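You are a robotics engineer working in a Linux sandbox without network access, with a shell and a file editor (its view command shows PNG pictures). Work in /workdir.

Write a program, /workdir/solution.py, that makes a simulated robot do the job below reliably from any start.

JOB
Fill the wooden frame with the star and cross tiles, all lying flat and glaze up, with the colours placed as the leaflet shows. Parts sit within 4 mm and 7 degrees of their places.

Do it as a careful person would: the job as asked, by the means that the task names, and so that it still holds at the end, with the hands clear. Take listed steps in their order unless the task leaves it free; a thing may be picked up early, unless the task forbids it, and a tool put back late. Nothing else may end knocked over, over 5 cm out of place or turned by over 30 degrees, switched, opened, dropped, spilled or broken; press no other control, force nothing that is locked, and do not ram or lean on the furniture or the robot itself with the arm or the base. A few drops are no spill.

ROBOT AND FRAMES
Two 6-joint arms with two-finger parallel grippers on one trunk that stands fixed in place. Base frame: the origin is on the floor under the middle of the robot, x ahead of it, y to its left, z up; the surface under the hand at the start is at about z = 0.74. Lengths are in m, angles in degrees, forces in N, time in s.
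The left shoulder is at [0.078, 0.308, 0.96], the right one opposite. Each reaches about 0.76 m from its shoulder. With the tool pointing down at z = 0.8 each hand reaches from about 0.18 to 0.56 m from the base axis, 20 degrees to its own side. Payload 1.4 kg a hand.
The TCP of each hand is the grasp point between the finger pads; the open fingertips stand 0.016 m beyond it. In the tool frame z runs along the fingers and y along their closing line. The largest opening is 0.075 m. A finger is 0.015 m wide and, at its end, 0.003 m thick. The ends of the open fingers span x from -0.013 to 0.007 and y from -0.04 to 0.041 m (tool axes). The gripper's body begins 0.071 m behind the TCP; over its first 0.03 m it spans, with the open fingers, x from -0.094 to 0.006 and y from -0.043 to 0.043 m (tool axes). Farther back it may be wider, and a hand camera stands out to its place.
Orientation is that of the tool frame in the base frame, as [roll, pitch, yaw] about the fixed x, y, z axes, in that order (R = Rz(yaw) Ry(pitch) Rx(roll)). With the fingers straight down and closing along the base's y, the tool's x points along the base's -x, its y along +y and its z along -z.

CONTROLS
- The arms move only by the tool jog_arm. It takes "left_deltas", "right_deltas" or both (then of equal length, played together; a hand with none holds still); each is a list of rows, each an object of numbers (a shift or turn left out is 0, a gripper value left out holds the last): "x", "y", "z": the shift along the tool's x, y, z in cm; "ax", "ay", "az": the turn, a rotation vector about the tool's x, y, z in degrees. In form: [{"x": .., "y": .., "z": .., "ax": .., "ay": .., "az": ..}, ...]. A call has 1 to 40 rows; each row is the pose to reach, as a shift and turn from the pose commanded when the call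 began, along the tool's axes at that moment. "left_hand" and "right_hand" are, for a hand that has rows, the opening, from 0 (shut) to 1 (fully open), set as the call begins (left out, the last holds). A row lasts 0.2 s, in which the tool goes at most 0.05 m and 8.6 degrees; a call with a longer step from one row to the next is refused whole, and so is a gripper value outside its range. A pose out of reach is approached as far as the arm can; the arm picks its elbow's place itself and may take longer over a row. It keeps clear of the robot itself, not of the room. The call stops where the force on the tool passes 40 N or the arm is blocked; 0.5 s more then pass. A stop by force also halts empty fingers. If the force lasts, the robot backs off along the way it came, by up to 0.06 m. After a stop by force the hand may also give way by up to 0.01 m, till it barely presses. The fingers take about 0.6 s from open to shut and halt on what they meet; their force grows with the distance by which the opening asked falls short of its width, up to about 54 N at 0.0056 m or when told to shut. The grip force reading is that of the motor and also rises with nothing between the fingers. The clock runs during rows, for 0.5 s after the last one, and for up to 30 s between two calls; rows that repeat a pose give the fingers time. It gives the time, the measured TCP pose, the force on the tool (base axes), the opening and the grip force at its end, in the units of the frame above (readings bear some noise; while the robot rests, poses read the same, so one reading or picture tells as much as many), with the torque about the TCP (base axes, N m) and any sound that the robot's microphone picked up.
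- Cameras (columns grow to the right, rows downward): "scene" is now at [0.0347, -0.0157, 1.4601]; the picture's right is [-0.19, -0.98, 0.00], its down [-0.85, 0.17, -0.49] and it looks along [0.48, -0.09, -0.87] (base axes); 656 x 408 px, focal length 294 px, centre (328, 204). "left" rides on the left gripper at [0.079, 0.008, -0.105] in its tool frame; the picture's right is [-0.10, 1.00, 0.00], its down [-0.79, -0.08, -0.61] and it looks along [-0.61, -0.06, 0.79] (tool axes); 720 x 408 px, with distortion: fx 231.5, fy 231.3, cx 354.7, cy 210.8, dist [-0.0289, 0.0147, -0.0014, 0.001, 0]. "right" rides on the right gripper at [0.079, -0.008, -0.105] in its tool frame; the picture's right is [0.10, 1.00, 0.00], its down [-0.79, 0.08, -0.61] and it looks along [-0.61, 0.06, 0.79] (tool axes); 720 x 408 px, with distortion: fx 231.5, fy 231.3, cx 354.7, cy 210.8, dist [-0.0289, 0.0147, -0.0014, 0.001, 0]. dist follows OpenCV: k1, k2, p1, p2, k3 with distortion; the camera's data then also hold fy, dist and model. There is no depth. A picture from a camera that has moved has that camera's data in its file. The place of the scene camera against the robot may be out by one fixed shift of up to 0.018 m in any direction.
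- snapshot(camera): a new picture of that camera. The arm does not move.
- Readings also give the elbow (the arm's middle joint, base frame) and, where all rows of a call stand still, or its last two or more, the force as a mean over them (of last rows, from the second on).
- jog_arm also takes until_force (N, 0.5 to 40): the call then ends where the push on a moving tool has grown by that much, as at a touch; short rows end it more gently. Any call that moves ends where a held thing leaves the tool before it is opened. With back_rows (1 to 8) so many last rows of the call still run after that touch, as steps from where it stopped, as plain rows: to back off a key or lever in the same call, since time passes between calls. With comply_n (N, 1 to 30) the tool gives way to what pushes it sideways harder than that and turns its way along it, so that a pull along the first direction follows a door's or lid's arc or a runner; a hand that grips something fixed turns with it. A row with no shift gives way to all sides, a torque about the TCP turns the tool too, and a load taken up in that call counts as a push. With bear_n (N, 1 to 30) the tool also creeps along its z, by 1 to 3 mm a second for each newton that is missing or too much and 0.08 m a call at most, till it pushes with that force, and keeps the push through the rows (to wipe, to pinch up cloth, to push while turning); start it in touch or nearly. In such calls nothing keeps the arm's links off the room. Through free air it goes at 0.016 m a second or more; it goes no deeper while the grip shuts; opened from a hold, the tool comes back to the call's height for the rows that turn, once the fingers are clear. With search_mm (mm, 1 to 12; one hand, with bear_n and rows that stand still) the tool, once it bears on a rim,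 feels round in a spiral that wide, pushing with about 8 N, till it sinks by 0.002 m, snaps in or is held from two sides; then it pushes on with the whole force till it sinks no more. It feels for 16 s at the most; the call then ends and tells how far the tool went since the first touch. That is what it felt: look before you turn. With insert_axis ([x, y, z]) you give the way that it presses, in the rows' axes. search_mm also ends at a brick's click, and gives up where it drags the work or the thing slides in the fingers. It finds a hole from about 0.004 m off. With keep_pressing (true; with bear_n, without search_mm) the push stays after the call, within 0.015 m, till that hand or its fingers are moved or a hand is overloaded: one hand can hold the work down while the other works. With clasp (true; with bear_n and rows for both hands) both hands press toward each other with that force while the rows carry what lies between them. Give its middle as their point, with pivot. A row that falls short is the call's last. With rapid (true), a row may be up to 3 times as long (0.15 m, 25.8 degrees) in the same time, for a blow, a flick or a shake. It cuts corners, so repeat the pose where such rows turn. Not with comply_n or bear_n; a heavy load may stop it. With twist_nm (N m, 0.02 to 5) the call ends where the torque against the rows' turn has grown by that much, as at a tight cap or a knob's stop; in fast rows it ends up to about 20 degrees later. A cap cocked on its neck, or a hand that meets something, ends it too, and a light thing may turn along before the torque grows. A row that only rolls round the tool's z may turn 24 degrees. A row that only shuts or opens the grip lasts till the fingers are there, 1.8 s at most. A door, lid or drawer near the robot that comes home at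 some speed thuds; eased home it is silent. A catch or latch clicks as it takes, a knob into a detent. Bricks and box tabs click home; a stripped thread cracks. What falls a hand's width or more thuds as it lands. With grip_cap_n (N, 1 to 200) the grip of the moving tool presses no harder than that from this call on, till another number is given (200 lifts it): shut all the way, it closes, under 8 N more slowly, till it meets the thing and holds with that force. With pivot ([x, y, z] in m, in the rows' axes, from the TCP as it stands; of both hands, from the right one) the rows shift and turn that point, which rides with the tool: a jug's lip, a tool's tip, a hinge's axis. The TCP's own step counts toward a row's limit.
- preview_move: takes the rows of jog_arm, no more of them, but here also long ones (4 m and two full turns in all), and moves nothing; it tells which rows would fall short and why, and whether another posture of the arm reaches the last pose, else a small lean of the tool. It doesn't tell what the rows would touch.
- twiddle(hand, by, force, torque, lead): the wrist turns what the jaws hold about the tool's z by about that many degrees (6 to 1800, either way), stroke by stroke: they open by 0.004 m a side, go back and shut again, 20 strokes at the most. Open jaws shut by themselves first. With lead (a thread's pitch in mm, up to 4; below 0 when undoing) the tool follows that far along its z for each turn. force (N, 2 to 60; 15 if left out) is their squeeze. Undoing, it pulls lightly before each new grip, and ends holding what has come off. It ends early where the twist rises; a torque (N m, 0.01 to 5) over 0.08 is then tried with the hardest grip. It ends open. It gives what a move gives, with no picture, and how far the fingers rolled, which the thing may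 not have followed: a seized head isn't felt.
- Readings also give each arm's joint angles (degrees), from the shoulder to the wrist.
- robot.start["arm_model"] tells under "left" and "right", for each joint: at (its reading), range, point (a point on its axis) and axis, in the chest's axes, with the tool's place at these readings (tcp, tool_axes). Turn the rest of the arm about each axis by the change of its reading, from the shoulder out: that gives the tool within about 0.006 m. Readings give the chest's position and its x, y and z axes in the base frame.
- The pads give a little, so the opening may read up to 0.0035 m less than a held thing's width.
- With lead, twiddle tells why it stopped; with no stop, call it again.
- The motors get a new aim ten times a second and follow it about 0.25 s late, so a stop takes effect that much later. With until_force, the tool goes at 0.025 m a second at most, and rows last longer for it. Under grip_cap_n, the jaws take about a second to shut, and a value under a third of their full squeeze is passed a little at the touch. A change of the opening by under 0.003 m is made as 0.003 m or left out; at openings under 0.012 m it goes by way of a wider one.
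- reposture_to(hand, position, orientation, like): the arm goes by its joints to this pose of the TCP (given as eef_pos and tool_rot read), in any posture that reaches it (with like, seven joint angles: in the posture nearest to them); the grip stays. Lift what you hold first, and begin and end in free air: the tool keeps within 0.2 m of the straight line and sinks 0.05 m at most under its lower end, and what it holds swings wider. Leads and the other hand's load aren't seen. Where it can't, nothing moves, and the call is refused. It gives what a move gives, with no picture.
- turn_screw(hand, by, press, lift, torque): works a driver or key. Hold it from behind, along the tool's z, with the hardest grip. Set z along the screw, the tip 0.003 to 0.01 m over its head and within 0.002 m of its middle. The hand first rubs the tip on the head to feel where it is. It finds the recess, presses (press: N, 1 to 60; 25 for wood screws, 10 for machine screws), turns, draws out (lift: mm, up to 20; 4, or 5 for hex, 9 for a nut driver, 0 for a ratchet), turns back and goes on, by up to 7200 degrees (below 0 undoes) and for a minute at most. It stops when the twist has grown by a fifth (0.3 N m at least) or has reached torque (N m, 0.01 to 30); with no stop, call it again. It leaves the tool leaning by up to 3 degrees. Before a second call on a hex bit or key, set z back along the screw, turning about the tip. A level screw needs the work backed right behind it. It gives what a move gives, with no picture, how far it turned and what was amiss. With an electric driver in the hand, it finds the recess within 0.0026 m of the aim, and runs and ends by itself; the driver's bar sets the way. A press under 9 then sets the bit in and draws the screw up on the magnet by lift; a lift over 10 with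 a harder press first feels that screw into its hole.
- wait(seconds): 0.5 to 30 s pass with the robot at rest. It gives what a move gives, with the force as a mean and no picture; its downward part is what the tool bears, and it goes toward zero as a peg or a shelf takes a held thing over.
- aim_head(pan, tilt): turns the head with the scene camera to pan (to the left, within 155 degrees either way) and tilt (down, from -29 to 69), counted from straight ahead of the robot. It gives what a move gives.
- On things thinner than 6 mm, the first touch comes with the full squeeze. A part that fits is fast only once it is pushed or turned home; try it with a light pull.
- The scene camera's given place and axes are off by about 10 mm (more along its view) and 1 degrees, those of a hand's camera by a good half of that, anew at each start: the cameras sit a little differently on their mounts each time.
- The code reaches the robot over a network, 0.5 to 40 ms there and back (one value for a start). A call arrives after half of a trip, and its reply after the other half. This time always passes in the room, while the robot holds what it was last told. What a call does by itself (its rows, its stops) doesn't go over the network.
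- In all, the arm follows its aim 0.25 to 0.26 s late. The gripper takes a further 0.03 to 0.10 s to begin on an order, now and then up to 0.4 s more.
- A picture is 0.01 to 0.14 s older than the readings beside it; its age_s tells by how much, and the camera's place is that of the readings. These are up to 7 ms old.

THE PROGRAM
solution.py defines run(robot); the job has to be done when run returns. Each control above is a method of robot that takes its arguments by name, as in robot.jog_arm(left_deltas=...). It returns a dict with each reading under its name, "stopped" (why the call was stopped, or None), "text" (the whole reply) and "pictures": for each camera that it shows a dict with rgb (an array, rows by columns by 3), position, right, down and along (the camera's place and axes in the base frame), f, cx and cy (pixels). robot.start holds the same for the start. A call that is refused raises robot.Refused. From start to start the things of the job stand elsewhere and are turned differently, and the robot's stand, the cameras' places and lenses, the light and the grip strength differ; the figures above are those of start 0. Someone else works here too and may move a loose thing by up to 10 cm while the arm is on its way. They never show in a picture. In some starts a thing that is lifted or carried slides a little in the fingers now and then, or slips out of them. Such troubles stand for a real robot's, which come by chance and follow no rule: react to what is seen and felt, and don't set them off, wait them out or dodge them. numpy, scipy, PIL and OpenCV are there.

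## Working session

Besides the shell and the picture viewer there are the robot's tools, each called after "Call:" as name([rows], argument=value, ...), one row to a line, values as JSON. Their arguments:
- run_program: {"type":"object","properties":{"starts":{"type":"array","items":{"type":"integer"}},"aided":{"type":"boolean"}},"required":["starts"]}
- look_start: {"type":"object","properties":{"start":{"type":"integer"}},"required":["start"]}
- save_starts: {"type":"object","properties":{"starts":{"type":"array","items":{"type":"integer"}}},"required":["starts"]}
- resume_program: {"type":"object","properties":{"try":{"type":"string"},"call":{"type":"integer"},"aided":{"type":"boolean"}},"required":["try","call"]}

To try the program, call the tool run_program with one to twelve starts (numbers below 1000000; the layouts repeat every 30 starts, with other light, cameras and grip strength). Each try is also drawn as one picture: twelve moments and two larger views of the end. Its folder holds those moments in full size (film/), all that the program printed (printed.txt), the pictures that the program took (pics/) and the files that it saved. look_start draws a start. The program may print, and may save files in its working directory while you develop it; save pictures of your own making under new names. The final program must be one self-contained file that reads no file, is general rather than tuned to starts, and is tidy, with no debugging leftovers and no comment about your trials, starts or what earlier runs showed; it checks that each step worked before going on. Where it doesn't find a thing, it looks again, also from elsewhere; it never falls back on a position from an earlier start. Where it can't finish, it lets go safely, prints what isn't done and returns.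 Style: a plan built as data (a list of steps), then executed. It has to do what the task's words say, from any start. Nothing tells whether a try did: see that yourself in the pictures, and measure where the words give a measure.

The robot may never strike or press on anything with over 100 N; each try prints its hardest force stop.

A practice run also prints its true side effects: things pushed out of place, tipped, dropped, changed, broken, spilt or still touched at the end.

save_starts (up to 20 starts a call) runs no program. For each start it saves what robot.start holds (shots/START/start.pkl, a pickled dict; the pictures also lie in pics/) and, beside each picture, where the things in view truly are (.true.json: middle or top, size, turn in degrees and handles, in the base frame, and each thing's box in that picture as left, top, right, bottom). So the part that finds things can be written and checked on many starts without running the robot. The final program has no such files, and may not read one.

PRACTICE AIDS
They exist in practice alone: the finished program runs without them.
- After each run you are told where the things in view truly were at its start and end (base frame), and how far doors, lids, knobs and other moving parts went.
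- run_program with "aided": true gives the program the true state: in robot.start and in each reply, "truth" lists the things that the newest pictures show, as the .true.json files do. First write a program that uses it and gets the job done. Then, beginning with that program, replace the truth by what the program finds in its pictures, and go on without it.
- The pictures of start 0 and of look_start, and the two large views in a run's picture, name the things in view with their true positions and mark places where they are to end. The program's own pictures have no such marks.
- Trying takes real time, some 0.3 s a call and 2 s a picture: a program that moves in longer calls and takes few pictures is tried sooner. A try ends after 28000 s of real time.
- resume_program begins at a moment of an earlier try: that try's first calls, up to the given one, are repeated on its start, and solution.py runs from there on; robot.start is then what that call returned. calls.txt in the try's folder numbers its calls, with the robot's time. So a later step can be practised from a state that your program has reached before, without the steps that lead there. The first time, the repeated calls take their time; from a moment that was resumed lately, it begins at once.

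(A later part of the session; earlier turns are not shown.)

View /workdir/dev/m1.png

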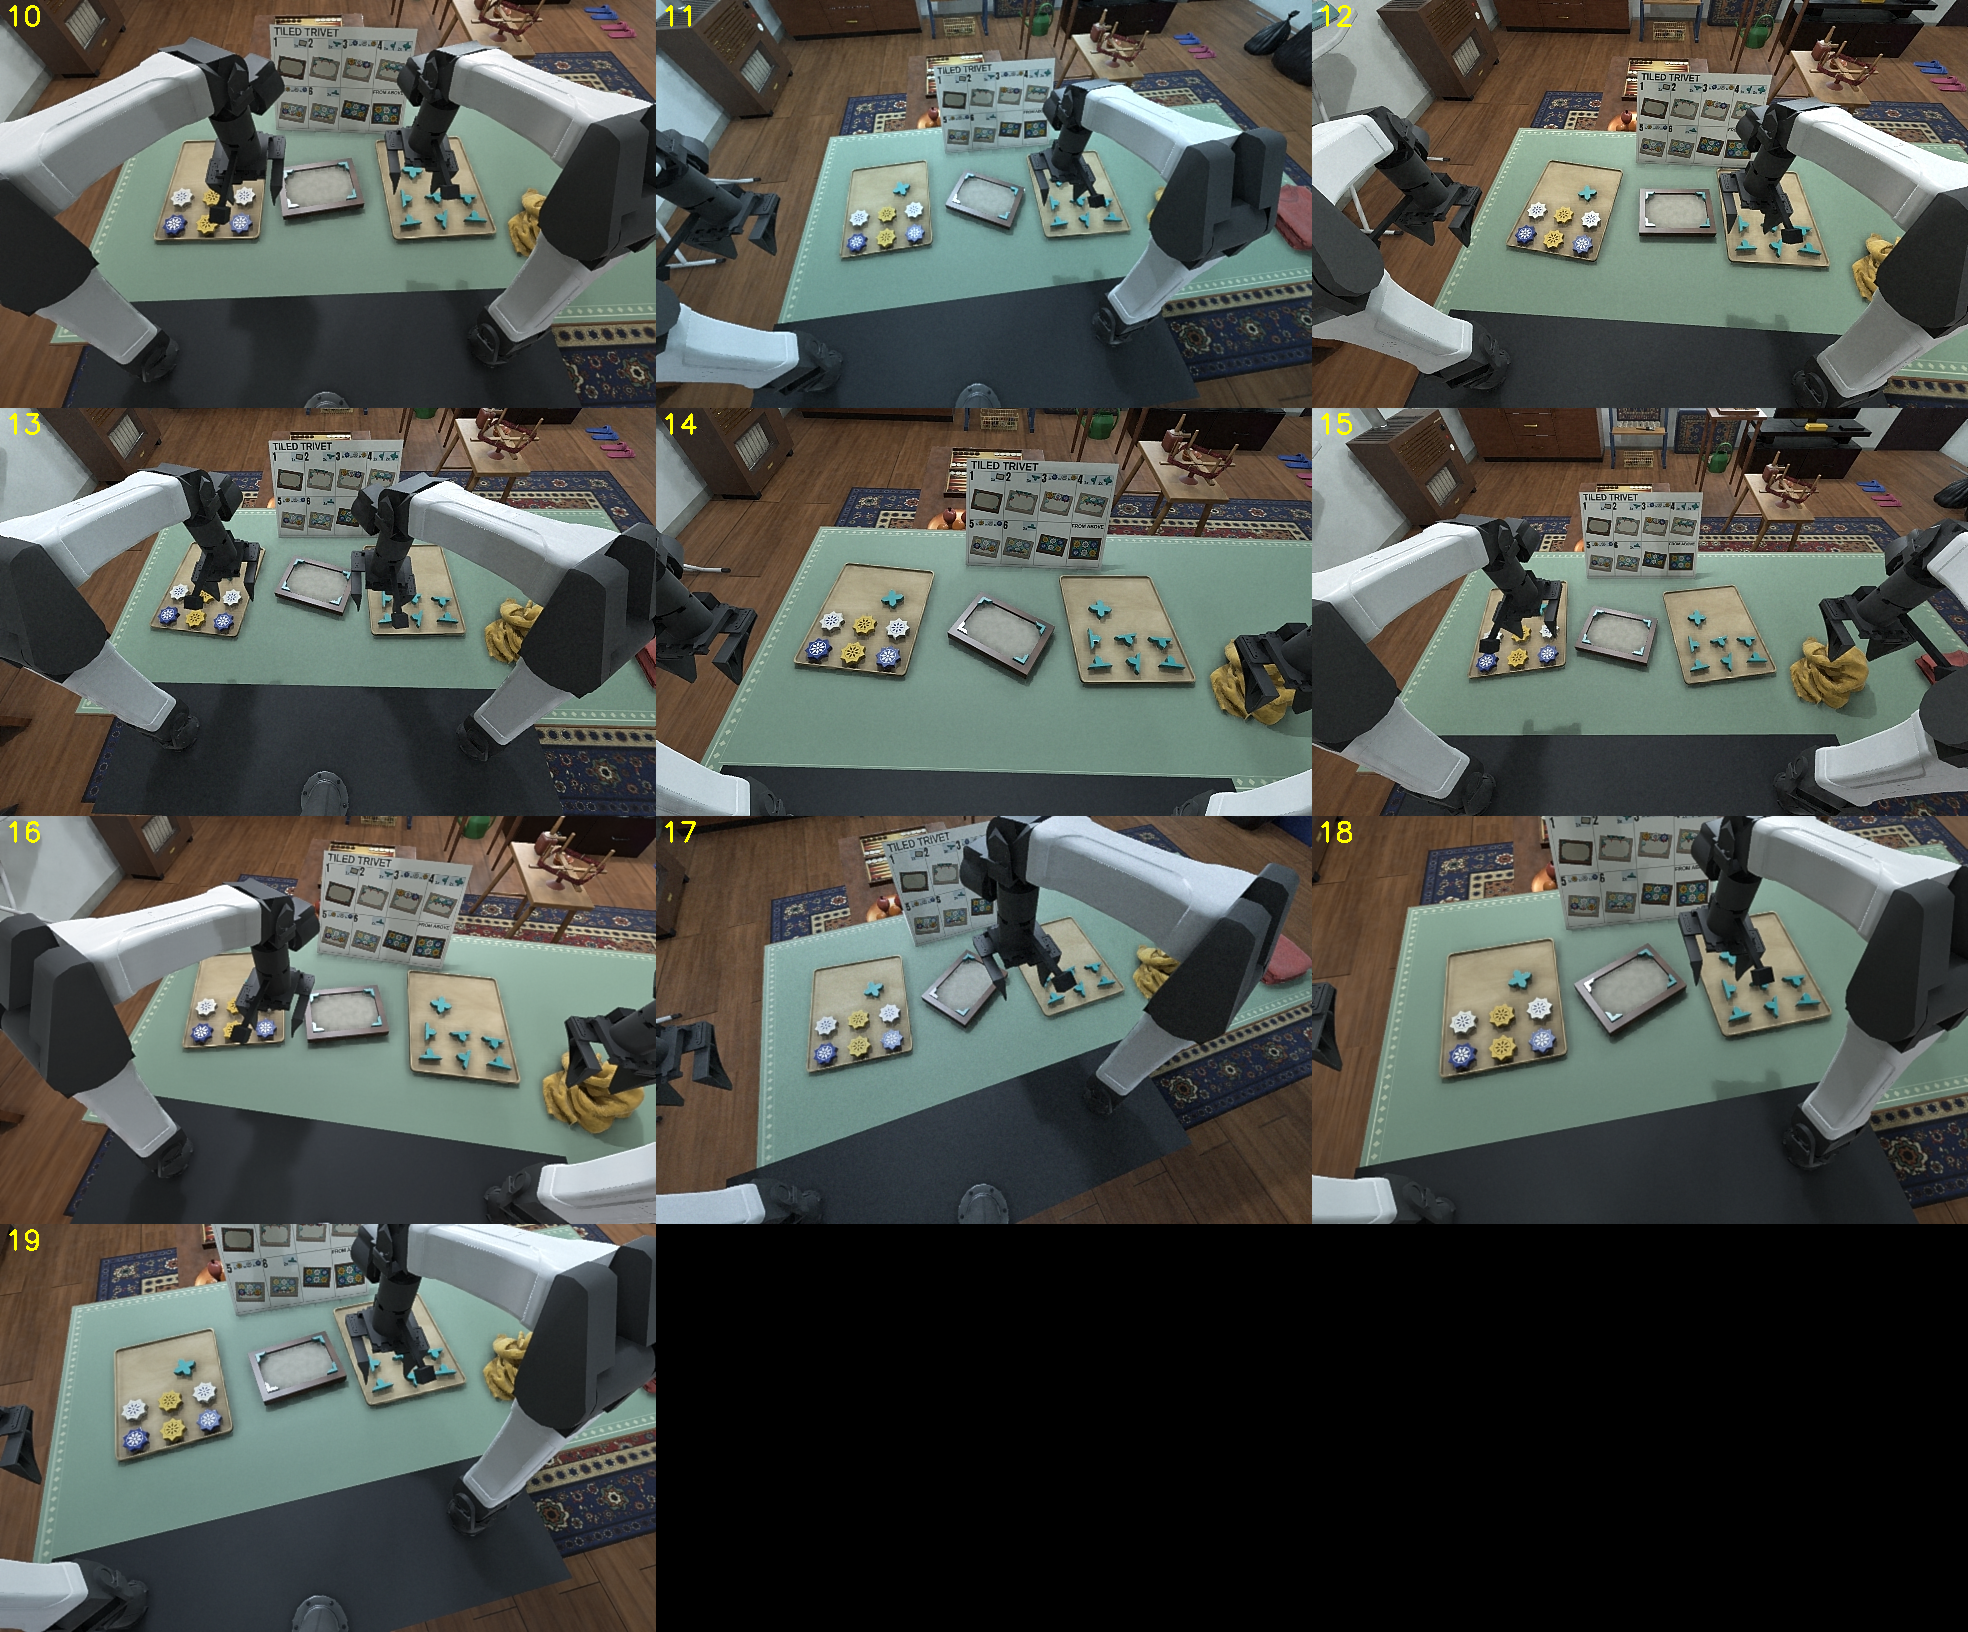

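View /workdir/dev/m2.png

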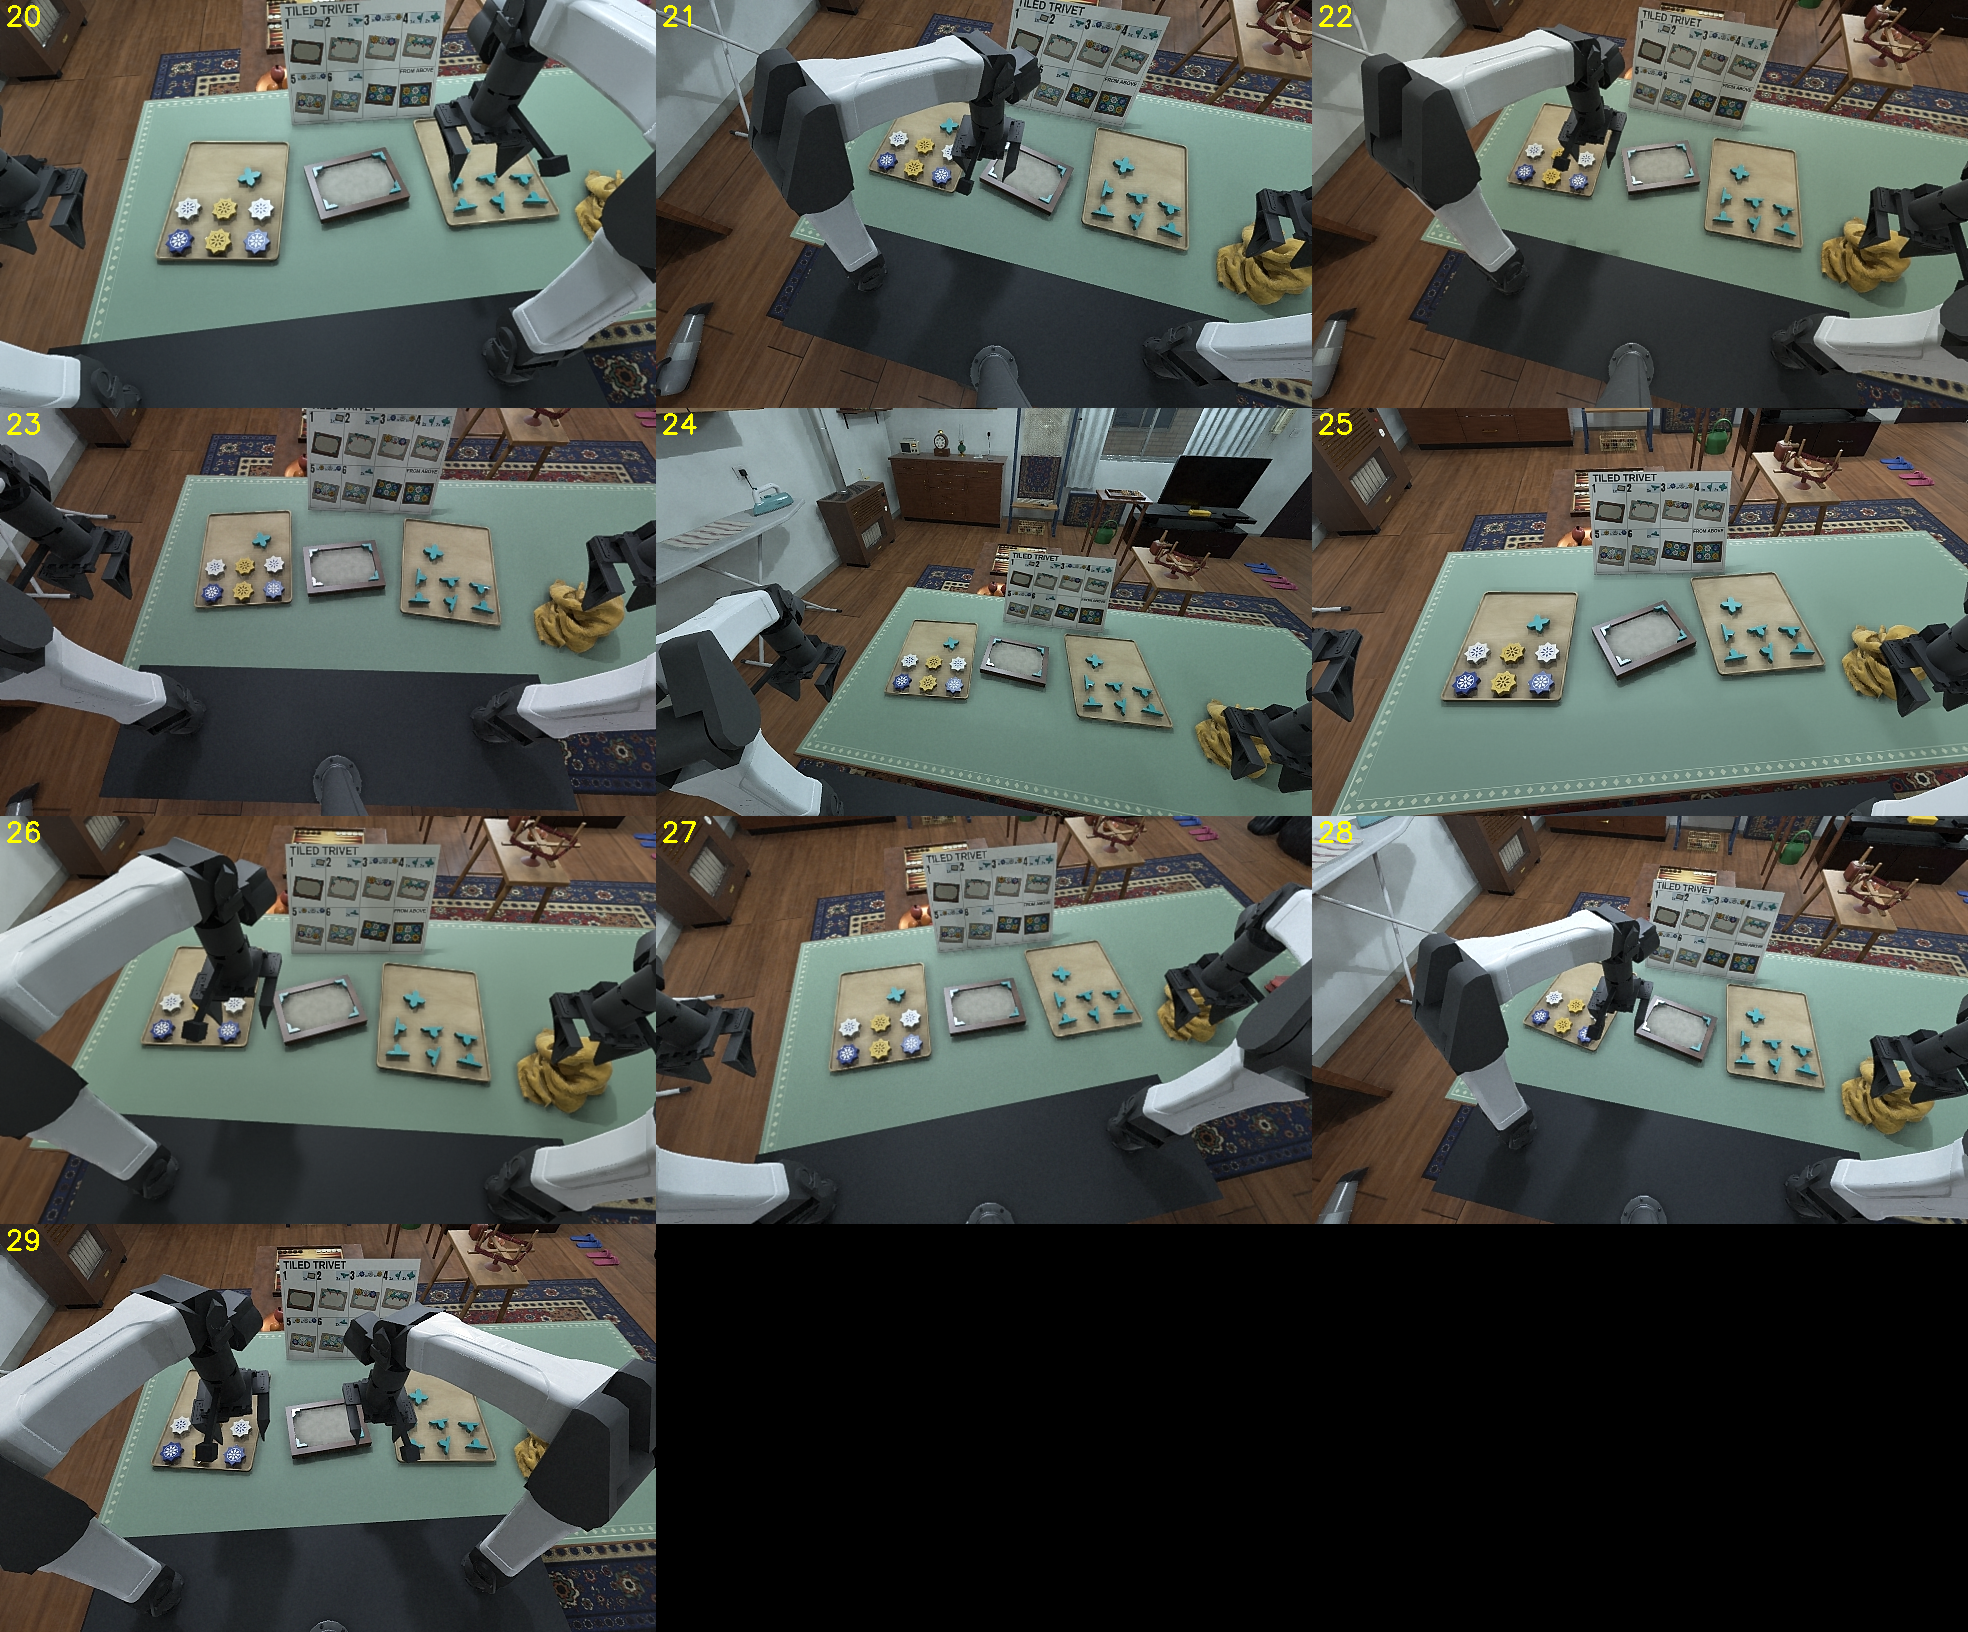

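```bash
cd /workdir; cat > dev/kin0.py <<'E'
import pickle, numpy as np
from scipy.spatial.transform import Rotation as Rot
np.set_printoptions(precision=4,suppress=True,linewidth=150)
def zero(m):
    P=[np.array(p) for p in m['point']];A=[np.array(a) for a in m['axis']]
    tcp=np.array(m['tcp']);R=np.array(m['tool_axes']).T
    tgt=[0,0,0,90,90,90,0]
    for i in range(7):
        if i==2: continue
        r=Rot.from_rotvec(A[i]*np.radians(tgt[i]-m['at'][i])).as_matrix()
        for j in range(i+1,7):
            P[j]=P[i]+r@(P[j]-P[i]);A[j]=r@A[j]
        tcp=P[i]+r@(tcp-P[i]);R=r@R
    return P,A,tcp,R
for s in [0,1,2]:
    d=pickle.load(open(f'shots/{s}/start.pkl','rb'))
    for h in ['left','right']:
        P,A,t,R=zero(d['arm_model'][h])
        print(s,h);print(np.hstack([P,A]));print(t);print(R)
E
python3 dev/kin0.py
```

```text
0 left
[[ 0.06    0.3    -0.0409  0.      0.     -1.    ]
 [ 0.08    0.3     0.      0.0001  1.      0.    ]
 [ 0.08    0.3     0.      0.      0.      0.    ]
 [ 0.08    0.3     0.264   0.0001  1.      0.    ]
 [ 0.3251  0.3     0.324   0.0001  1.      0.    ]
 [ 0.3645  0.3     0.25    1.0001 -0.0001 -0.0001]
 [ 0.325   0.3     0.2147  0.0001  0.0001  1.    ]]
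[0.281  0.3    0.0837]
[[-1.     -0.     -0.0001]
 [ 0.      1.     -0.0001]
 [ 0.0001 -0.     -1.    ]]
0 right
[[ 0.06   -0.3    -0.0409  0.      0.      1.    ]
 [ 0.08   -0.3     0.      0.      1.      0.    ]
 [ 0.08   -0.3     0.      0.      0.      0.    ]
 [ 0.08   -0.3     0.264   0.      1.      0.    ]
 [ 0.325  -0.3     0.3239  0.      1.      0.    ]
 [ 0.3645 -0.3     0.25   -1.      0.     -0.    ]
 [ 0.3251 -0.3     0.2146 -0.      0.     -1.    ]]
[ 0.2811 -0.3     0.0837]
[[-1.     -0.     -0.    ]
 [-0.      1.      0.    ]
 [-0.      0.0001 -1.    ]]
1 left
[[ 0.06    0.3    -0.0409  0.      0.     -1.    ]
 [ 0.08    0.3     0.     -0.      1.      0.    ]
 [ 0.08    0.3     0.      0.      0.      0.    ]
 [ 0.08    0.3     0.264  -0.      1.      0.    ]
 [ 0.325   0.3     0.324  -0.      1.      0.    ]
 [ 0.3645  0.3     0.25    1.      0.      0.0001]
 [ 0.325   0.3     0.2147 -0.     -0.      1.    ]]
[0.281  0.3    0.0837]
[[-1.     -0.0001  0.    ]
 [-0.0001  1.      0.    ]
 [-0.0001  0.     -1.    ]]
1 right
[[ 0.06   -0.3    -0.0409  0.      0.      1.    ]
 [ 0.08   -0.3     0.     -0.      1.      0.    ]
 [ 0.08   -0.3     0.      0.      0.      0.    ]
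 [ 0.08   -0.2999  0.264  -0.      1.      0.    ]
 [ 0.325  -0.2999  0.324  -0.      1.      0.    ]
 [ 0.3645 -0.3     0.2499 -1.     -0.      0.0001]
 [ 0.325  -0.3     0.2147 -0.0001  0.0001 -1.    ]]
[ 0.2811 -0.3     0.0837]
[[-1.     -0.     -0.0001]
 [-0.      1.      0.0001]
 [ 0.0001  0.0001 -1.    ]]
2 left
[[ 0.06    0.3    -0.0409  0.      0.     -1.    ]
 [ 0.08    0.2999  0.      0.0001  1.      0.    ]
 [ 0.08    0.2999  0.      0.      0.      0.    ]
 [ 0.08    0.3     0.264   0.0001  1.     -0.    ]
 [ 0.325   0.3     0.324   0.0001  1.     -0.    ]
 [ 0.3645  0.2999  0.25    1.     -0.      0.0001]
 [ 0.325   0.3     0.2147 -0.0001  0.      1.    ]]
[0.281  0.3    0.0837]
[[-1.     -0.      0.0001]
 [-0.      1.     -0.    ]
 [-0.      0.     -1.    ]]
2 right
[[ 0.06   -0.3    -0.0409  0.      0.      1.    ]
 [ 0.08   -0.3     0.     -0.0001  1.      0.    ]
 [ 0.08   -0.3     0.      0.      0.      0.    ]
 [ 0.08   -0.2999  0.264  -0.0001  1.     -0.    ]
 [ 0.3249 -0.3     0.324  -0.0001  1.     -0.    ]
 [ 0.3644 -0.3     0.2501 -1.     -0.0001 -0.0001]
 [ 0.325  -0.3     0.2147  0.0001  0.     -1.    ]]
[ 0.281  -0.3     0.0837]
[[-1.     -0.0002  0.0001]
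 [-0.0002  1.      0.    ]
 [-0.0002  0.     -1.    ]]
```

```bash
cd /workdir; cat > dev/kin1.py <<'E'
import numpy as np
from scipy.spatial.transform import Rotation as Rot
np.set_printoptions(precision=3,suppress=True,linewidth=200)
def Rz(a): c,s=np.cos(a),np.sin(a); return np.array([[c,-s,0],[s,c,0],[0,0,1.]])
def Ry(a): c,s=np.cos(a),np.sin(a); return np.array([[c,0,s],[0,1,0],[-s,0,c]])
def Rx(a): c,s=np.cos(a),np.sin(a); return np.array([[1,0,0],[0,c,-s],[0,s,c]])
D=np.diag([-1.,1,-1])
def ik(p,R):
    # right arm coords, origin on axis 1 at shoulder height
    w=p-R@np.array([0.044,0,0.1663])   # joint5/6 crossing
    q1=np.arctan2(w[1],w[0])
    M=Rz(-q1)@R@D      # = Ry(pitch) Rx(-a) Rz(-b)
    z=M[:,2]
    a=np.arcsin(z[1]); pit=np.arctan2(z[0],z[2])
    N=Rx(a)@Ry(-pit)@M
    b=-np.arctan2(N[1,0],N[0,0])
    r=np.hypot(w[0],w[1])-0.02+0.074*np.sin(pit); h=w[2]+0.074*np.cos(pit)
    L1=0.264;L2=np.hypot(.245,.06);d=np.hypot(r,h)
    if d>L1+L2: return None
    g=np.arccos((L1*L1+L2*L2-d*d)/(2*L1*L2))
    al=np.arccos((L1*L1+d*d-L2*L2)/(2*L1*d))
    q2=np.pi/2-(np.arctan2(h,r)+al)
    e=(np.pi-g)-(np.pi/2-np.arctan2(.06,.245))
    q4=pit-q2-e
    return np.degrees([q1,q2,90*np.pi/180+e,np.pi/2+q4,np.pi/2+a,b])
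lo=np.array([-148,-88,2,-88,2,-118]);hi=np.array([173,118,175,88,178,118])
if __name__=='__main__':
    print(ik(np.array([0.3412-.06,-0.1963+.3,0.0024]),Rot.from_euler('xyz',[179.4,0,-179.6],degrees=True).as_matrix()))
    print('tilt>0: camera goes up')
    tilts=[-40,-30,-20,-10,0,10,20,30,37,45]
    print('yaw  ',tilts)
    for yaw in range(0,181,15):
        row=[]
        for t in tilts:
            R=Rz(np.radians(yaw))@Ry(np.radians(t))@D
            ok=[]
            for r in np.arange(0.1,0.8,0.005):
                q=ik(np.array([r,0,0.785-0.96]),R)
                if q is not None and (q>=lo).all() and (q<=hi).all(): ok.append(r)
            row.append('%.2f-%.2f'%(min(ok),max(ok)) if ok else '    -    ')
        print('%4d'%yaw,' '.join(row))
E
python3 dev/kin1.py
```

```text
[17.456 15.092 91.441 73.29  89.426 17.057]
tilt>0: camera goes up
yaw   [-40, -30, -20, -10, 0, 10, 20, 30, 37, 45]
   0 0.22-0.66 0.17-0.62 0.12-0.57 0.10-0.53 0.10-0.49 0.10-0.45 0.10-0.40 0.10-0.35 0.10-0.31 0.10-0.27
  15 0.22-0.65 0.17-0.61 0.12-0.57 0.10-0.53 0.10-0.49 0.10-0.45 0.10-0.40 0.10-0.35 0.10-0.32 0.10-0.28
  30 0.19-0.64 0.15-0.60 0.11-0.57 0.10-0.53 0.10-0.49 0.10-0.46 0.10-0.42 0.10-0.37 0.10-0.33 0.10-0.29
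  45 0.14-0.62 0.13-0.59 0.10-0.56 0.10-0.53 0.10-0.50 0.10-0.47 0.10-0.43 0.10-0.39 0.10-0.36 0.10-0.32
  60 0.10-0.59 0.10-0.57 0.10-0.55 0.10-0.53 0.10-0.51 0.10-0.49 0.10-0.46 0.10-0.43 0.10-0.40 0.10-0.37
  75 0.12-0.56 0.10-0.55 0.10-0.54 0.10-0.53 0.10-0.52 0.10-0.50 0.10-0.49 0.10-0.47 0.10-0.45 0.10-0.43
  90 0.18-0.52 0.10-0.53 0.10-0.53 0.10-0.53 0.10-0.53 0.10-0.53 0.10-0.52 0.10-0.51 0.10-0.50 0.10-0.49
 105     -     0.25-0.50 0.10-0.52 0.10-0.53 0.10-0.54 0.10-0.55 0.10-0.55 0.10-0.56 0.10-0.56 0.10-0.55
 120     -         -         -     0.10-0.31 0.10-0.55 0.10-0.57 0.10-0.59 0.10-0.60 0.10-0.61 0.10-0.62
 135     -         -         -         -     0.10-0.13 0.13-0.21 0.14-0.28 0.10-0.32 0.10-0.33 0.10-0.34
 150     -         -         -         -         -         -         -         -         -     0.10-0.14
 165     -         -         -         -         -         -         -         -         -     0.10-0.11
 180     -         -         -         -         -         -         -         -         -         -    /workdir/dev/kin1.py:20: RuntimeWarning: invalid value encountered in arccos
  g=np.arccos((L1*L1+L2*L2-d*d)/(2*L1*L2))
/workdir/dev/kin1.py:21: RuntimeWarning: invalid value encountered in arccos
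  al=np.arccos((L1*L1+d*d-L2*L2)/(2*L1*d))
```

```bash
cd /workdir; cat > dev/base.py <<'E'
import time, pickle, os
import numpy as np, cv2
from scipy.spatial.transform import Rotation as Rot
np.set_printoptions(precision=4,suppress=True,linewidth=200)
def Rz(a): c,s=np.cos(a),np.sin(a); return np.array([[c,-s,0],[s,c,0],[0,0,1.]])
def Ry(a): c,s=np.cos(a),np.sin(a); return np.array([[c,0,s],[0,1,0],[-s,0,c]])
def Rx(a): c,s=np.cos(a),np.sin(a); return np.array([[1,0,0],[0,c,-s],[0,s,c]])
DOWN=np.diag([-1.,1,-1])
def ori(yaw,tilt=0,roll=0): return Rz(np.radians(yaw))@Ry(np.radians(tilt))@Rx(np.radians(roll))@DOWN
LOG=[]
class Arm:
    def __init__(s,robot,side):
        s.robot=robot;s.side=side;s.read(robot.start);s.cp,s.cR=s.p.copy(),s.R.copy()
    def read(s,r):
        s.r=r
        s.p=np.array(r[s.side+'_eef_pos']);s.R=Rot.from_euler('xyz',r[s.side+'_tool_rot'],degrees=True).as_matrix()
        s.f=np.array(r[s.side+'_ft_force']);s.q=np.array(r[s.side+'_joint angles']);s.open=r[s.side+'_opening']
    def rows(s,poses):
        out=[]
        for p,R in poses:
            d=s.cR.T@(p-s.cp)*100;a=Rot.from_matrix(s.cR.T@R).as_rotvec(degrees=True)
            out.append(dict(x=float(d[0]),y=float(d[1]),z=float(d[2]),ax=float(a[0]),ay=float(a[1]),az=float(a[2])))
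        return out
    def path(s,poses,hand=None,tag='',**kw):
        a={s.side+'_deltas':s.rows(poses)}
        if hand is not None:a[s.side+'_hand']=hand
        t=time.time()
        r=s.robot.jog_arm(**a,**kw)
        s.read(r);s.cp,s.cR=poses[-1][0].copy(),poses[-1][1].copy()
        LOG.append(dict(tag=tag,side=s.side,cp=s.cp,cR=s.cR,r=r))
        print(tag,s.side,'t %.1f'%r['clock'],'cmd',s.cp,'err mm',((s.p-s.cp)*1000).round(1),'rot',Rot.from_matrix(s.R@s.cR.T).as_rotvec(degrees=True).round(1),'f',s.f,'op',s.open,r[s.side+'_grasp_force'],r['stopped'],list(r.get('pictures',{})),'%.1fs'%(time.time()-t))
        return r
    def move(s,p,R=None,step=0.03,astep=7,hold=0,**kw):
        p=np.array(p,float);R=s.cR if R is None else R
        rv=Rot.from_matrix(s.cR.T@R).as_rotvec()
        n=int(max(1,np.ceil(np.linalg.norm(p-s.cp)/step),np.ceil(np.degrees(np.linalg.norm(rv))/astep)))
        poses=[(s.cp+(p-s.cp)*k/n,s.cR@Rot.from_rotvec(rv*k/n).as_matrix()) for k in range(1,n+1)]
        return s.path(poses+[poses[-1]]*hold,**kw)
    def snap(s,tag='',cam=None):
        t=time.time()
        r=s.robot.snapshot(camera=cam or s.side)
        LOG.append(dict(tag=tag,side=s.side,cp=s.cp,cR=s.cR,r=r))
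        return r
def dump(name='log.pkl'):
    pickle.dump([{**l,'r':dict(l['r'])} for l in LOG],open(name,'wb'))
E
cat > dev/e1.py <<'E'
def run(robot):
    print(os.getcwd(), os.listdir('.'), os.path.exists('/workdir/dev'))
    print(robot.start.get('truth'))
    L,Rr=Arm(robot,'left'),Arm(robot,'right')
    r=Rr.move([0.45,0.0,0.90],ori(15,-45))
    print(r['text'])
    r=Rr.snap('leaf'); print(r.keys(), r['text'])
    Rr.move([0.55,0.0,0.92],ori(15,-45)); Rr.snap('leaf')
    Rr.move([0.55,0.10,0.92],ori(15,-45)); Rr.snap('leaf')
    Rr.move([0.58,0.0,0.98],ori(15,-45)); Rr.snap('leaf')
    Rr.move([0.58,0.10,0.98],ori(15,-45)); Rr.snap('leaf')
    Rr.move([0.45,0.0,0.86],ori(15,-10)); Rr.snap('frame')
    Rr.move([0.40,-0.25,0.86],ori(0,0)); Rr.snap('half')
    Rr.move([0.40,-0.25,0.81],ori(0,0)); Rr.snap('half')
    Rr.move([0.40,-0.25,0.80],ori(0,-25)); Rr.snap('half')
    Rr.move([0.50,-0.22,0.80],ori(0,-25)); Rr.snap('half')
    Rr.move([0.35,-0.35,0.92],ori(0,0))
    L.move([0.42,0.39,0.84],ori(0,0)); L.snap('star')
    L.move([0.42,0.39,0.80],ori(0,0)); L.snap('star')
    L.move([0.42,0.39,0.80],ori(0,-25)); L.snap('star')
    L.move([0.42,0.39,0.86],ori(0,0))
    L.move([0.46,0.10,0.86],ori(0,0)); L.snap('frame')
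    L.move([0.48,0.14,0.81],ori(0,0)); L.snap('frame')
    L.move([0.48,0.14,0.81],ori(0,-20)); L.snap('frame')
    L.move([0.48,0.10,0.84],ori(-100,20)); L.snap('frame')
    L.snap('scene','scene')
    dump()
E
cat dev/base.py dev/e1.py > solution.py
```

```text
(no output)
```

Call:
run_program(starts=[4], aided=true)

```text
start 4: the program ran to its end; ended at 33 s after 37 calls; force stops 0; side effects: none; picture: runs/004_start4/film.png
truly, at the start (base frame, m): tile frame middle [0.489, 0.08, 0.757], turned -92.0 degrees; blue star tile middle [0.405, 0.307, 0.754], turned -92.0 degrees; yellow star tile middle [0.493, 0.392, 0.754], turned -66.0 degrees; cross tile middle [0.587, 0.342, 0.754], turned -72.0 degrees; yellow star tile middle [0.408, 0.396, 0.754], turned -53.0 degrees; white star tile middle [0.49, 0.304, 0.754], turned -40.0 degrees; white star tile middle [0.497, 0.481, 0.754], turned -79.0 degrees; blue star tile middle [0.412, 0.484, 0.754], turned -27.0 degrees; half cross tile middle [0.386, -0.181, 0.754], turned -86.0 degrees; cross tile middle [0.55, -0.227, 0.754], turned -101.0 degrees; half cross tile middle [0.384, -0.362, 0.754], turned -99.0 degrees; half cross tile middle [0.385, -0.267, 0.754], turned -21.0 degrees; half cross tile middle [0.435, -0.359, 0.754], turned 84.0 degrees; half cross tile middle [0.446, -0.275, 0.754], turned 99.0 degrees; half cross tile middle [0.452, -0.19, 0.754], turned 174.0 degrees; yellow t-shirt middle [0.351, -0.559, 0.773], its own corners (two of the hem, then the upper outer ends) [[0.287, -0.554, 0.741], [0.325, -0.564, 0.741], [0.376, -0.652, 0.741], [0.301, -0.48, 0.741]], the middle of its top edge [0.448, -0.575, 0.741], 22% lying open
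truly, at the end (base frame, m): tile frame middle [0.489, 0.08, 0.757], turned -92.0 degrees; yellow star tile middle [0.493, 0.392, 0.754], turned -66.0 degrees; cross tile middle [0.587, 0.342, 0.754], turned -72.0 degrees; yellow star tile middle [0.408, 0.396, 0.754], turned -53.0 degrees; white star tile middle [0.49, 0.304, 0.754], turned -40.0 degrees; white star tile middle [0.497, 0.481, 0.754], turned -79.0 degrees; blue star tile middle [0.412, 0.484, 0.754], turned -27.0 degrees; half cross tile middle [0.386, -0.181, 0.754], turned -86.0 degrees; cross tile middle [0.55, -0.227, 0.754], turned -101.0 degrees; half cross tile middle [0.384, -0.362, 0.754], turned -99.0 degrees; half cross tile middle [0.385, -0.267, 0.754], turned -21.0 degrees; half cross tile middle [0.435, -0.359, 0.754], turned 84.0 degrees; half cross tile middle [0.446, -0.275, 0.754], turned 99.0 degrees; half cross tile middle [0.452, -0.19, 0.754], turned 174.0 degrees; yellow t-shirt middle [0.351, -0.559, 0.773], its own corners (two of the hem, then the upper outer ends) [[0.287, -0.554, 0.741], [0.325, -0.564, 0.741], [0.376, -0.652, 0.741], [0.301, -0.48, 0.741]], the middle of its top edge [0.448, -0.575, 0.741], 22% lying open; right tile tray middle [0.507, -0.273, 0.747], turned -91.0 degrees
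the tool's z of: [100.0, -140.0]
chest position: [0.0001, -0.0, 0.9601]
chest axes: [[1.0, 0.0, 0.0], [0.0, 1.0, 0.0], [0.0, 0.0, 1.0]]
head pan, tilt: [-4.3, 59.9]
dict_keys(['stopped', 'text', 'taken', 'truth', 'pictures']) taken
 right t 5.1 cmd [0.55 0.   0.92] err mm [ 0.7  4.9 10.4] rot [ 1.6 -2.3 -0.9] f [-2.7 -2.1 -1.2] op 0.075 0.1 None [] 0.9s
 right t 6.5 cmd [0.55 0.1  0.92] err mm [ 4.2  4.2 15.3] rot [ 2.1 -1.9  1. ] f [-2.8 -3.  -0.4] op 0.075 0.0 None [] 1.0s
 right t 8.0 cmd [0.58 0.   0.98] err mm [  1.1   2.5 -15. ] rot [-0.5  0.7 -1.1] f [3.2 1.3 1.1] op 0.075 0.0 None [] 0.9s
 right t 8.9 cmd [0.58 0.1  0.98] err mm [  4.  -55.   14.6] rot [ 2.2 -2.8  1. ] f [-1.6  0.2 -0.3] op 0.075 0.1 None [] 0.6s
 right t 10.9 cmd [0.45 0.   0.86] err mm [ -2.5 -57.9 -11. ] rot [-1.6  0.8  0.3] f [2.1 2.1 0.1] op 0.075 0.1 None [] 1.2s
 right t 13.2 cmd [ 0.4  -0.25  0.86] err mm [  1.6 -59.1  -8.5] rot [-0.6  0.2 -0.7] f [ 2.2 -0.2  0.7] op 0.075 0.0 None [] 1.6s
 right t 14.1 cmd [ 0.4  -0.25  0.81] err mm [ -2.7 -60.6   7.9] rot [-0.6  0.1 -0.3] f [0.8 1.1 0.5] op 0.075 0.2 None [] 0.6s
 right t 15.4 cmd [ 0.4  -0.25  0.8 ] err mm [-17.4 -58.7  -9.2] rot [-0.1  4.7 -0. ] f [ 1.5  0.9 -0.7] op 0.075 0.1 None [] 0.9s
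 right t 16.8 cmd [ 0.5  -0.22  0.8 ] err mm [  2.  -60.7   5.8] rot [ 0.5 -2.2  0.8] f [-0.3 -0.3  0.2] op 0.075 0.0 None [] 1.0s
 right t 18.9 cmd [ 0.35 -0.35  0.92] err mm [  2.6 -53.5 -11.6] rot [ 0.2 -0.2 -0.8] f [-0.2 -0.4 -1. ] op 0.075 0.0 None [] 1.5s
 left t 21.2 cmd [0.42 0.39 0.84] err mm [-9.3  0.4  2.2] rot [-0.1  1.3 -0.8] f [-2.6 -1.3 -0.4] op 0.075 0.1 None [] 1.6s
 left t 22.1 cmd [0.42 0.39 0.8 ] err mm [ 1.4  1.9 11.1] rot [ 0.2 -0.1  0. ] f [-0.2  0.7  0. ] op 0.075 0.2 None [] 0.7s
 left t 23.4 cmd [0.42 0.39 0.8 ] err mm [-12.5  -2.5  -8.2] rot [-0.1  4.5  0.7] f [ 1.6  0.2 -0.5] op 0.075 0.1 None [] 0.9s
 left t 24.8 cmd [0.42 0.39 0.86] err mm [11.   3.1  1.8] rot [-0.1 -4.5 -0.1] f [-1.5  0.5 -0.1] op 0.075 0.1 None [] 0.9s
 left t 27.3 cmd [0.46 0.1  0.86] err mm [1.3 0.8 4.3] rot [-1.3 -1.4 -1. ] f [-2.3  1.6 -1.2] op 0.075 0.0 None [] 1.6s
 left t 28.4 cmd [0.48 0.14 0.81] err mm [-0.7 -4.3 13.3] rot [-0.7 -0.5  0.9] f [0.8 0.  0. ] op 0.075 0.0 None [] 0.8s
 left t 29.5 cmd [0.48 0.14 0.81] err mm [-11.3   3.1  -6.3] rot [ 0.3  4.2 -0.7] f [ 1.9 -0.4  0.6] op 0.075 0.1 None [] 0.8s
 left t 33.2 cmd [0.48 0.1  0.84] err mm [-1.9 -0.5  3.4] rot [-1.7 -0.7  2.6] f [-4.1  2.9  0.1] op 0.075 0.0 None [] 2.6s
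```

```bash
cd /workdir; ls runs/004_start4 runs/004_start4/pics | head -70; head -c 6000 runs/004_start4/printed.txt | cut -c1-700; cat runs/004_start4/calls.txt | head -8 | cut -c1-300
```

```text
runs/004_start4:
calls.txt
film
film.png
log.pkl
pics
printed.txt
solution.py

runs/004_start4/pics:
000_left.json
000_left.png
000_right.json
000_right.png
000_scene.json
000_scene.png
002_right.json
002_right.png
005_right.json
005_right.png
007_right.json
007_right.png
009_right.json
009_right.png
011_right.json
011_right.png
014_right.json
014_right.png
016_right.json
016_right.png
018_right.json
018_right.png
020_right.json
020_right.png
023_right.json
023_right.png
026_left.json
026_left.png
029_left.json
029_left.png
031_left.json
031_left.png
035_left.json
035_left.png
037_left.json
037_left.png
039_left.json
039_left.png
042_left.json
042_left.png
043_scene.json
043_scene.png
/workdir/runs/004_start4 ['.link', 'solution.py', 'printed.txt', 'pics'] True
[{'name': 'tile frame', 'centre': [0.489, 0.08, 0.757], 'size': [0.229, 0.165, 0.035], 'yaw': -92.0, 'tilt': 0, 'foot_top_z': [0.74, 0.775]}, {'name': 'blue star tile', 'centre': [0.405, 0.307, 0.754], 'size': [0.063, 0.063, 0.017], 'yaw': -92.0, 'tilt': 0, 'foot_top_z': [0.746, 0.763]}, {'name': 'yellow star tile', 'centre': [0.493, 0.392, 0.754], 'size': [0.063, 0.063, 0.017], 'yaw': -66.0, 'tilt': 0, 'foot_top_z': [0.746, 0.763]}, {'name': 'cross tile', 'centre': [0.587, 0.342, 0.754], 'size': [0.063, 0.063, 0.017], 'yaw': -72.0, 'tilt': 0, 'foot_top_z': [0.746, 0.763]}, {'name': 'yellow star tile', 'centre': [0.408, 0.396, 0.754], 'size': [0.063, 0.063, 0.017], 'yaw': -53.0, 'tilt': 0, '
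 right t 3.8 cmd [0.45 0.   0.9 ] err mm [-10.4  -7.8  -3.2] rot [-0.6  2.   1.1] f [-1.1 -0.3 -0.3] op 0.075 0.1 None [] 2.1s
clock: 3.8
left_eef_pos: [0.2922, 0.5531, 0.9623]
left_tool_rot: [179.2, -0.2, -179.5]
left_ft_force: [1.2, -0.9, 0.0]
left_ft_torque: [0.02, 0.01, 0.02]
left_opening: 0.075
left_grasp_force: 0.0
left_joint angles: [-42.2, 22.5, 0.0, 81.6, 75.5, 90.7, -41.7]
left_elbow: [0.15, 0.381, 1.2041]
right_eef_pos: [0.4396, -0.0078, 0.8968]
right_tool_rot: [-179.9, 42.9, -163.8]
right_ft_force: [-1.1, -0.3, -0.3]
right_ft_torque: [-0.06, 0.03, -0.01]
right_opening: 0.075
right_grasp_force: 0.1
right_joint angles: [41.8, 23.4, 0.0, 103.0, 13.8, 107.2, 19.4]
right_elbow: [0.1528, -0.2171, 1.2019]
right joints allow a turn about the tool's z of: [100.0, -140.0]
chest position: [0.0001, -0.0, 0.9601]
chest axes: [[1.0, 0.0, 0.0], [0.0, 1.0, 0.0], [0.0, 0.0, 1.0]]
head pan, tilt: [-4.3, 59.9]
dict_keys(['stopped', 'text', 'taken', 'truth', 'pictures']) taken
 right t 5.1 cmd [0.55 0.   0.92] err mm [ 0.7  4.9 10.4] rot [ 1.6 -2.3 -0.9] f [-2.7 -2.1 -1.2] op 0.075 0.1 None [] 0.9s
 right t 6.5 cmd [0.55 0.1  0.92] err mm [ 4.2  4.2 15.3] rot [ 2.1 -1.9  1. ] f [-2.8 -3.  -0.4] op 0.075 0.0 None [] 1.0s
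 right t 8.0 cmd [0.58 0.   0.98] err mm [  1.1   2.5 -15. ] rot [-0.5  0.7 -1.1] f [3.2 1.3 1.1] op 0.075 0.0 None [] 0.9s
 right t 8.9 cmd [0.58 0.1  0.98] err mm [  4.  -55.   14.6] rot [ 2.2 -2.8  1. ] f [-1.6  0.2 -0.3] op 0.075 0.1 None [] 0.6s
 right t 10.9 cmd [0.45 0.   0.86] err mm [ -2.5 -57.9 -11. ] rot [-1.6  0.8  0.3] f [2.1 2.1 0.1] op 0.075 0.1 None [] 1.2s
 right t 13.2 cmd [ 0.4  -0.25  0.86] err mm [  1.6 -59.1  -8.5] rot [-0.6  0.2 -0.7] f [ 2.2 -0.2  0.7] op 0.075 0.0 None [] 1.6s
 right t 14.1 cmd [ 0.4  -0.25  0.81] err mm [ -2.7 -60.6   7.9] rot [-0.6  0.1 -0.3] f [0.8 1.1 0.5] op 0.075 0.2 None [] 0.6s
 right t 15.4 cmd [ 0.4  -0.25  0.8 ] err mm [-17.4 -58.7  -9.2] rot [-0.1  4.7 -0. ] f [ 1.5  0.9 -0.7] op 0.075 0.1 None [] 0.9s
 right t 16.8 cmd [ 0.5  -0.22  0.8 ] err mm [  2.  -60.7   5.8] rot [ 0.5 -2.2  0.8] f [-0.3 -0.3  0.2] op 0.075 0.0 None [] 1.0s
 right t 18.9 cmd [ 0.35 -0.35  0.92] err mm [  2.6 -53.5 -11.6] rot [ 0.2 -0.2 -0.8] f [-0.2 -0.4 -1. ] op 0.075 0.0 None [] 1.5s
 left t 21.2 cmd [0.42 0.39 0.84] err mm [-9.3  0.4  2.2] rot [-0.1  1.3 -0.8] f [-2.6 -1.3 -0.4] op 0.075 0.1 None [] 1.6s
 left t 22.1 cmd [0.42 0.39 0.8 ] err mm [ 1.4  1.9 11.1] rot [ 0.2 -0.1  0. ] f [-0.2  0.7  0. ] op 0.075 0.2 None [] 0.7s
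 left t 23.4 cmd [0.42 0.39 0.8 ] err mm [-12.5  -2.5  -8.2] rot [-0.1  4.5  0.7] f [ 1.6  0.2 -0.5] op 0.075 0.1 None [] 0.9s
 left t 24.8 cmd [0.42 0.39 0.86] err mm [11.   3.1  1.8] rot [-0.1 -4.5 -0.1] f [-1.5  0.5 -0.1] op 0.075 0.1 None [] 0.9s
 left t 27.3 cmd [0.46 0.1  0.86] err mm [1.3 0.8 4.3] rot [-1.3 -1.4 -1. ] f [-2.3  1.6 -1.2] op 0.075 0.0 None [] 1.6s
 left t 28.4 cmd [0.48 0.14 0.81] err mm [-0.7 -4.3 13.3] rot [-0.7 -0.5  0.9] f [0.8 0.  0. ] op 0.075 0.0 None [] 0.8s
 left t 29.5 cmd [0.48 0.14 0.81] err mm [-11.3   3.1  -6.3] rot [ 0.3  4.2 -0.7] f [ 1.9 -0.4  0.6] op 0.075 0.1 None [] 0.8s
 left t 33.2 cmd [0.48 0.1  0.84] err mm [-1.9 -0.5  3.4] rot [-1.7 -0.7  2.6] f [-4.1  2.9  0.1] op 0.075 0.0 None [] 2.6s
1 3.8 s jog_arm
2 3.8 s snapshot
3 5.1 s jog_arm
4 5.1 s snapshot
5 6.5 s jog_arm
6 6.5 s snapshot
7 8.0 s jog_arm
8 8.0 s snapshot
```

View /workdir/runs/004_start4/film.png

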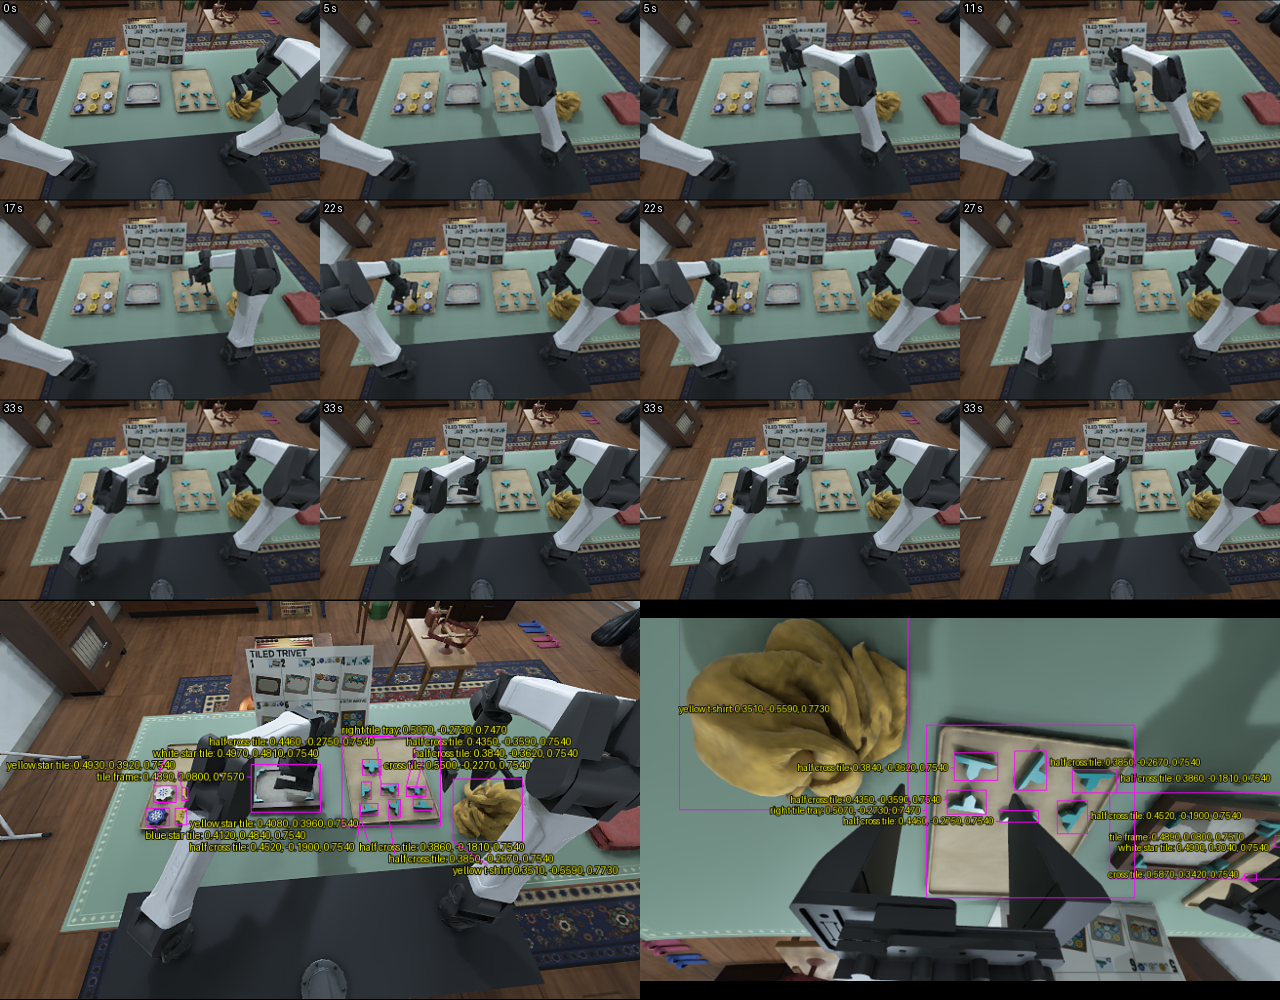

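```bash
cd /workdir; cat > dev/show.py <<'E'
import sys,cv2,numpy as np
# usage: show.py out cols scale rot files...
out,cols,sc,rot=sys.argv[1],int(sys.argv[2]),float(sys.argv[3]),int(sys.argv[4])
ims=[]
for f in sys.argv[5:]:
    im=cv2.imread(f)
    if rot: im=im[::-1,::-1].copy()
    im=cv2.resize(im,None,fx=sc,fy=sc,interpolation=cv2.INTER_CUBIC)
    cv2.putText(im,f.split('/')[-1],(5,20),0,0.6,(0,255,255),2)
    ims.append(im)
h=max(i.shape[0] for i in ims);w=max(i.shape[1] for i in ims)
ims=[np.pad(i,((0,h-i.shape[0]),(0,w-i.shape[1]),(0,0))) for i in ims]
while len(ims)%cols: ims.append(np.zeros_like(ims[0]))
cv2.imwrite(out,np.vstack([np.hstack(ims[i:i+cols]) for i in range(0,len(ims),cols)]))
E
cd runs/004_start4/pics; python3 /workdir/dev/show.py /workdir/dev/a.png 2 1.3 1 002_right.png 005_right.png 007_right.png 009_right.png 011_right.png 014_right.png; python3 /workdir/dev/show.py /workdir/dev/b.png 2 1.3 1 018_right.png 020_right.png 023_right.png 029_left.png 031_left.png 037_left.png 039_left.png 042_left.png
```

```text
(no output)
```

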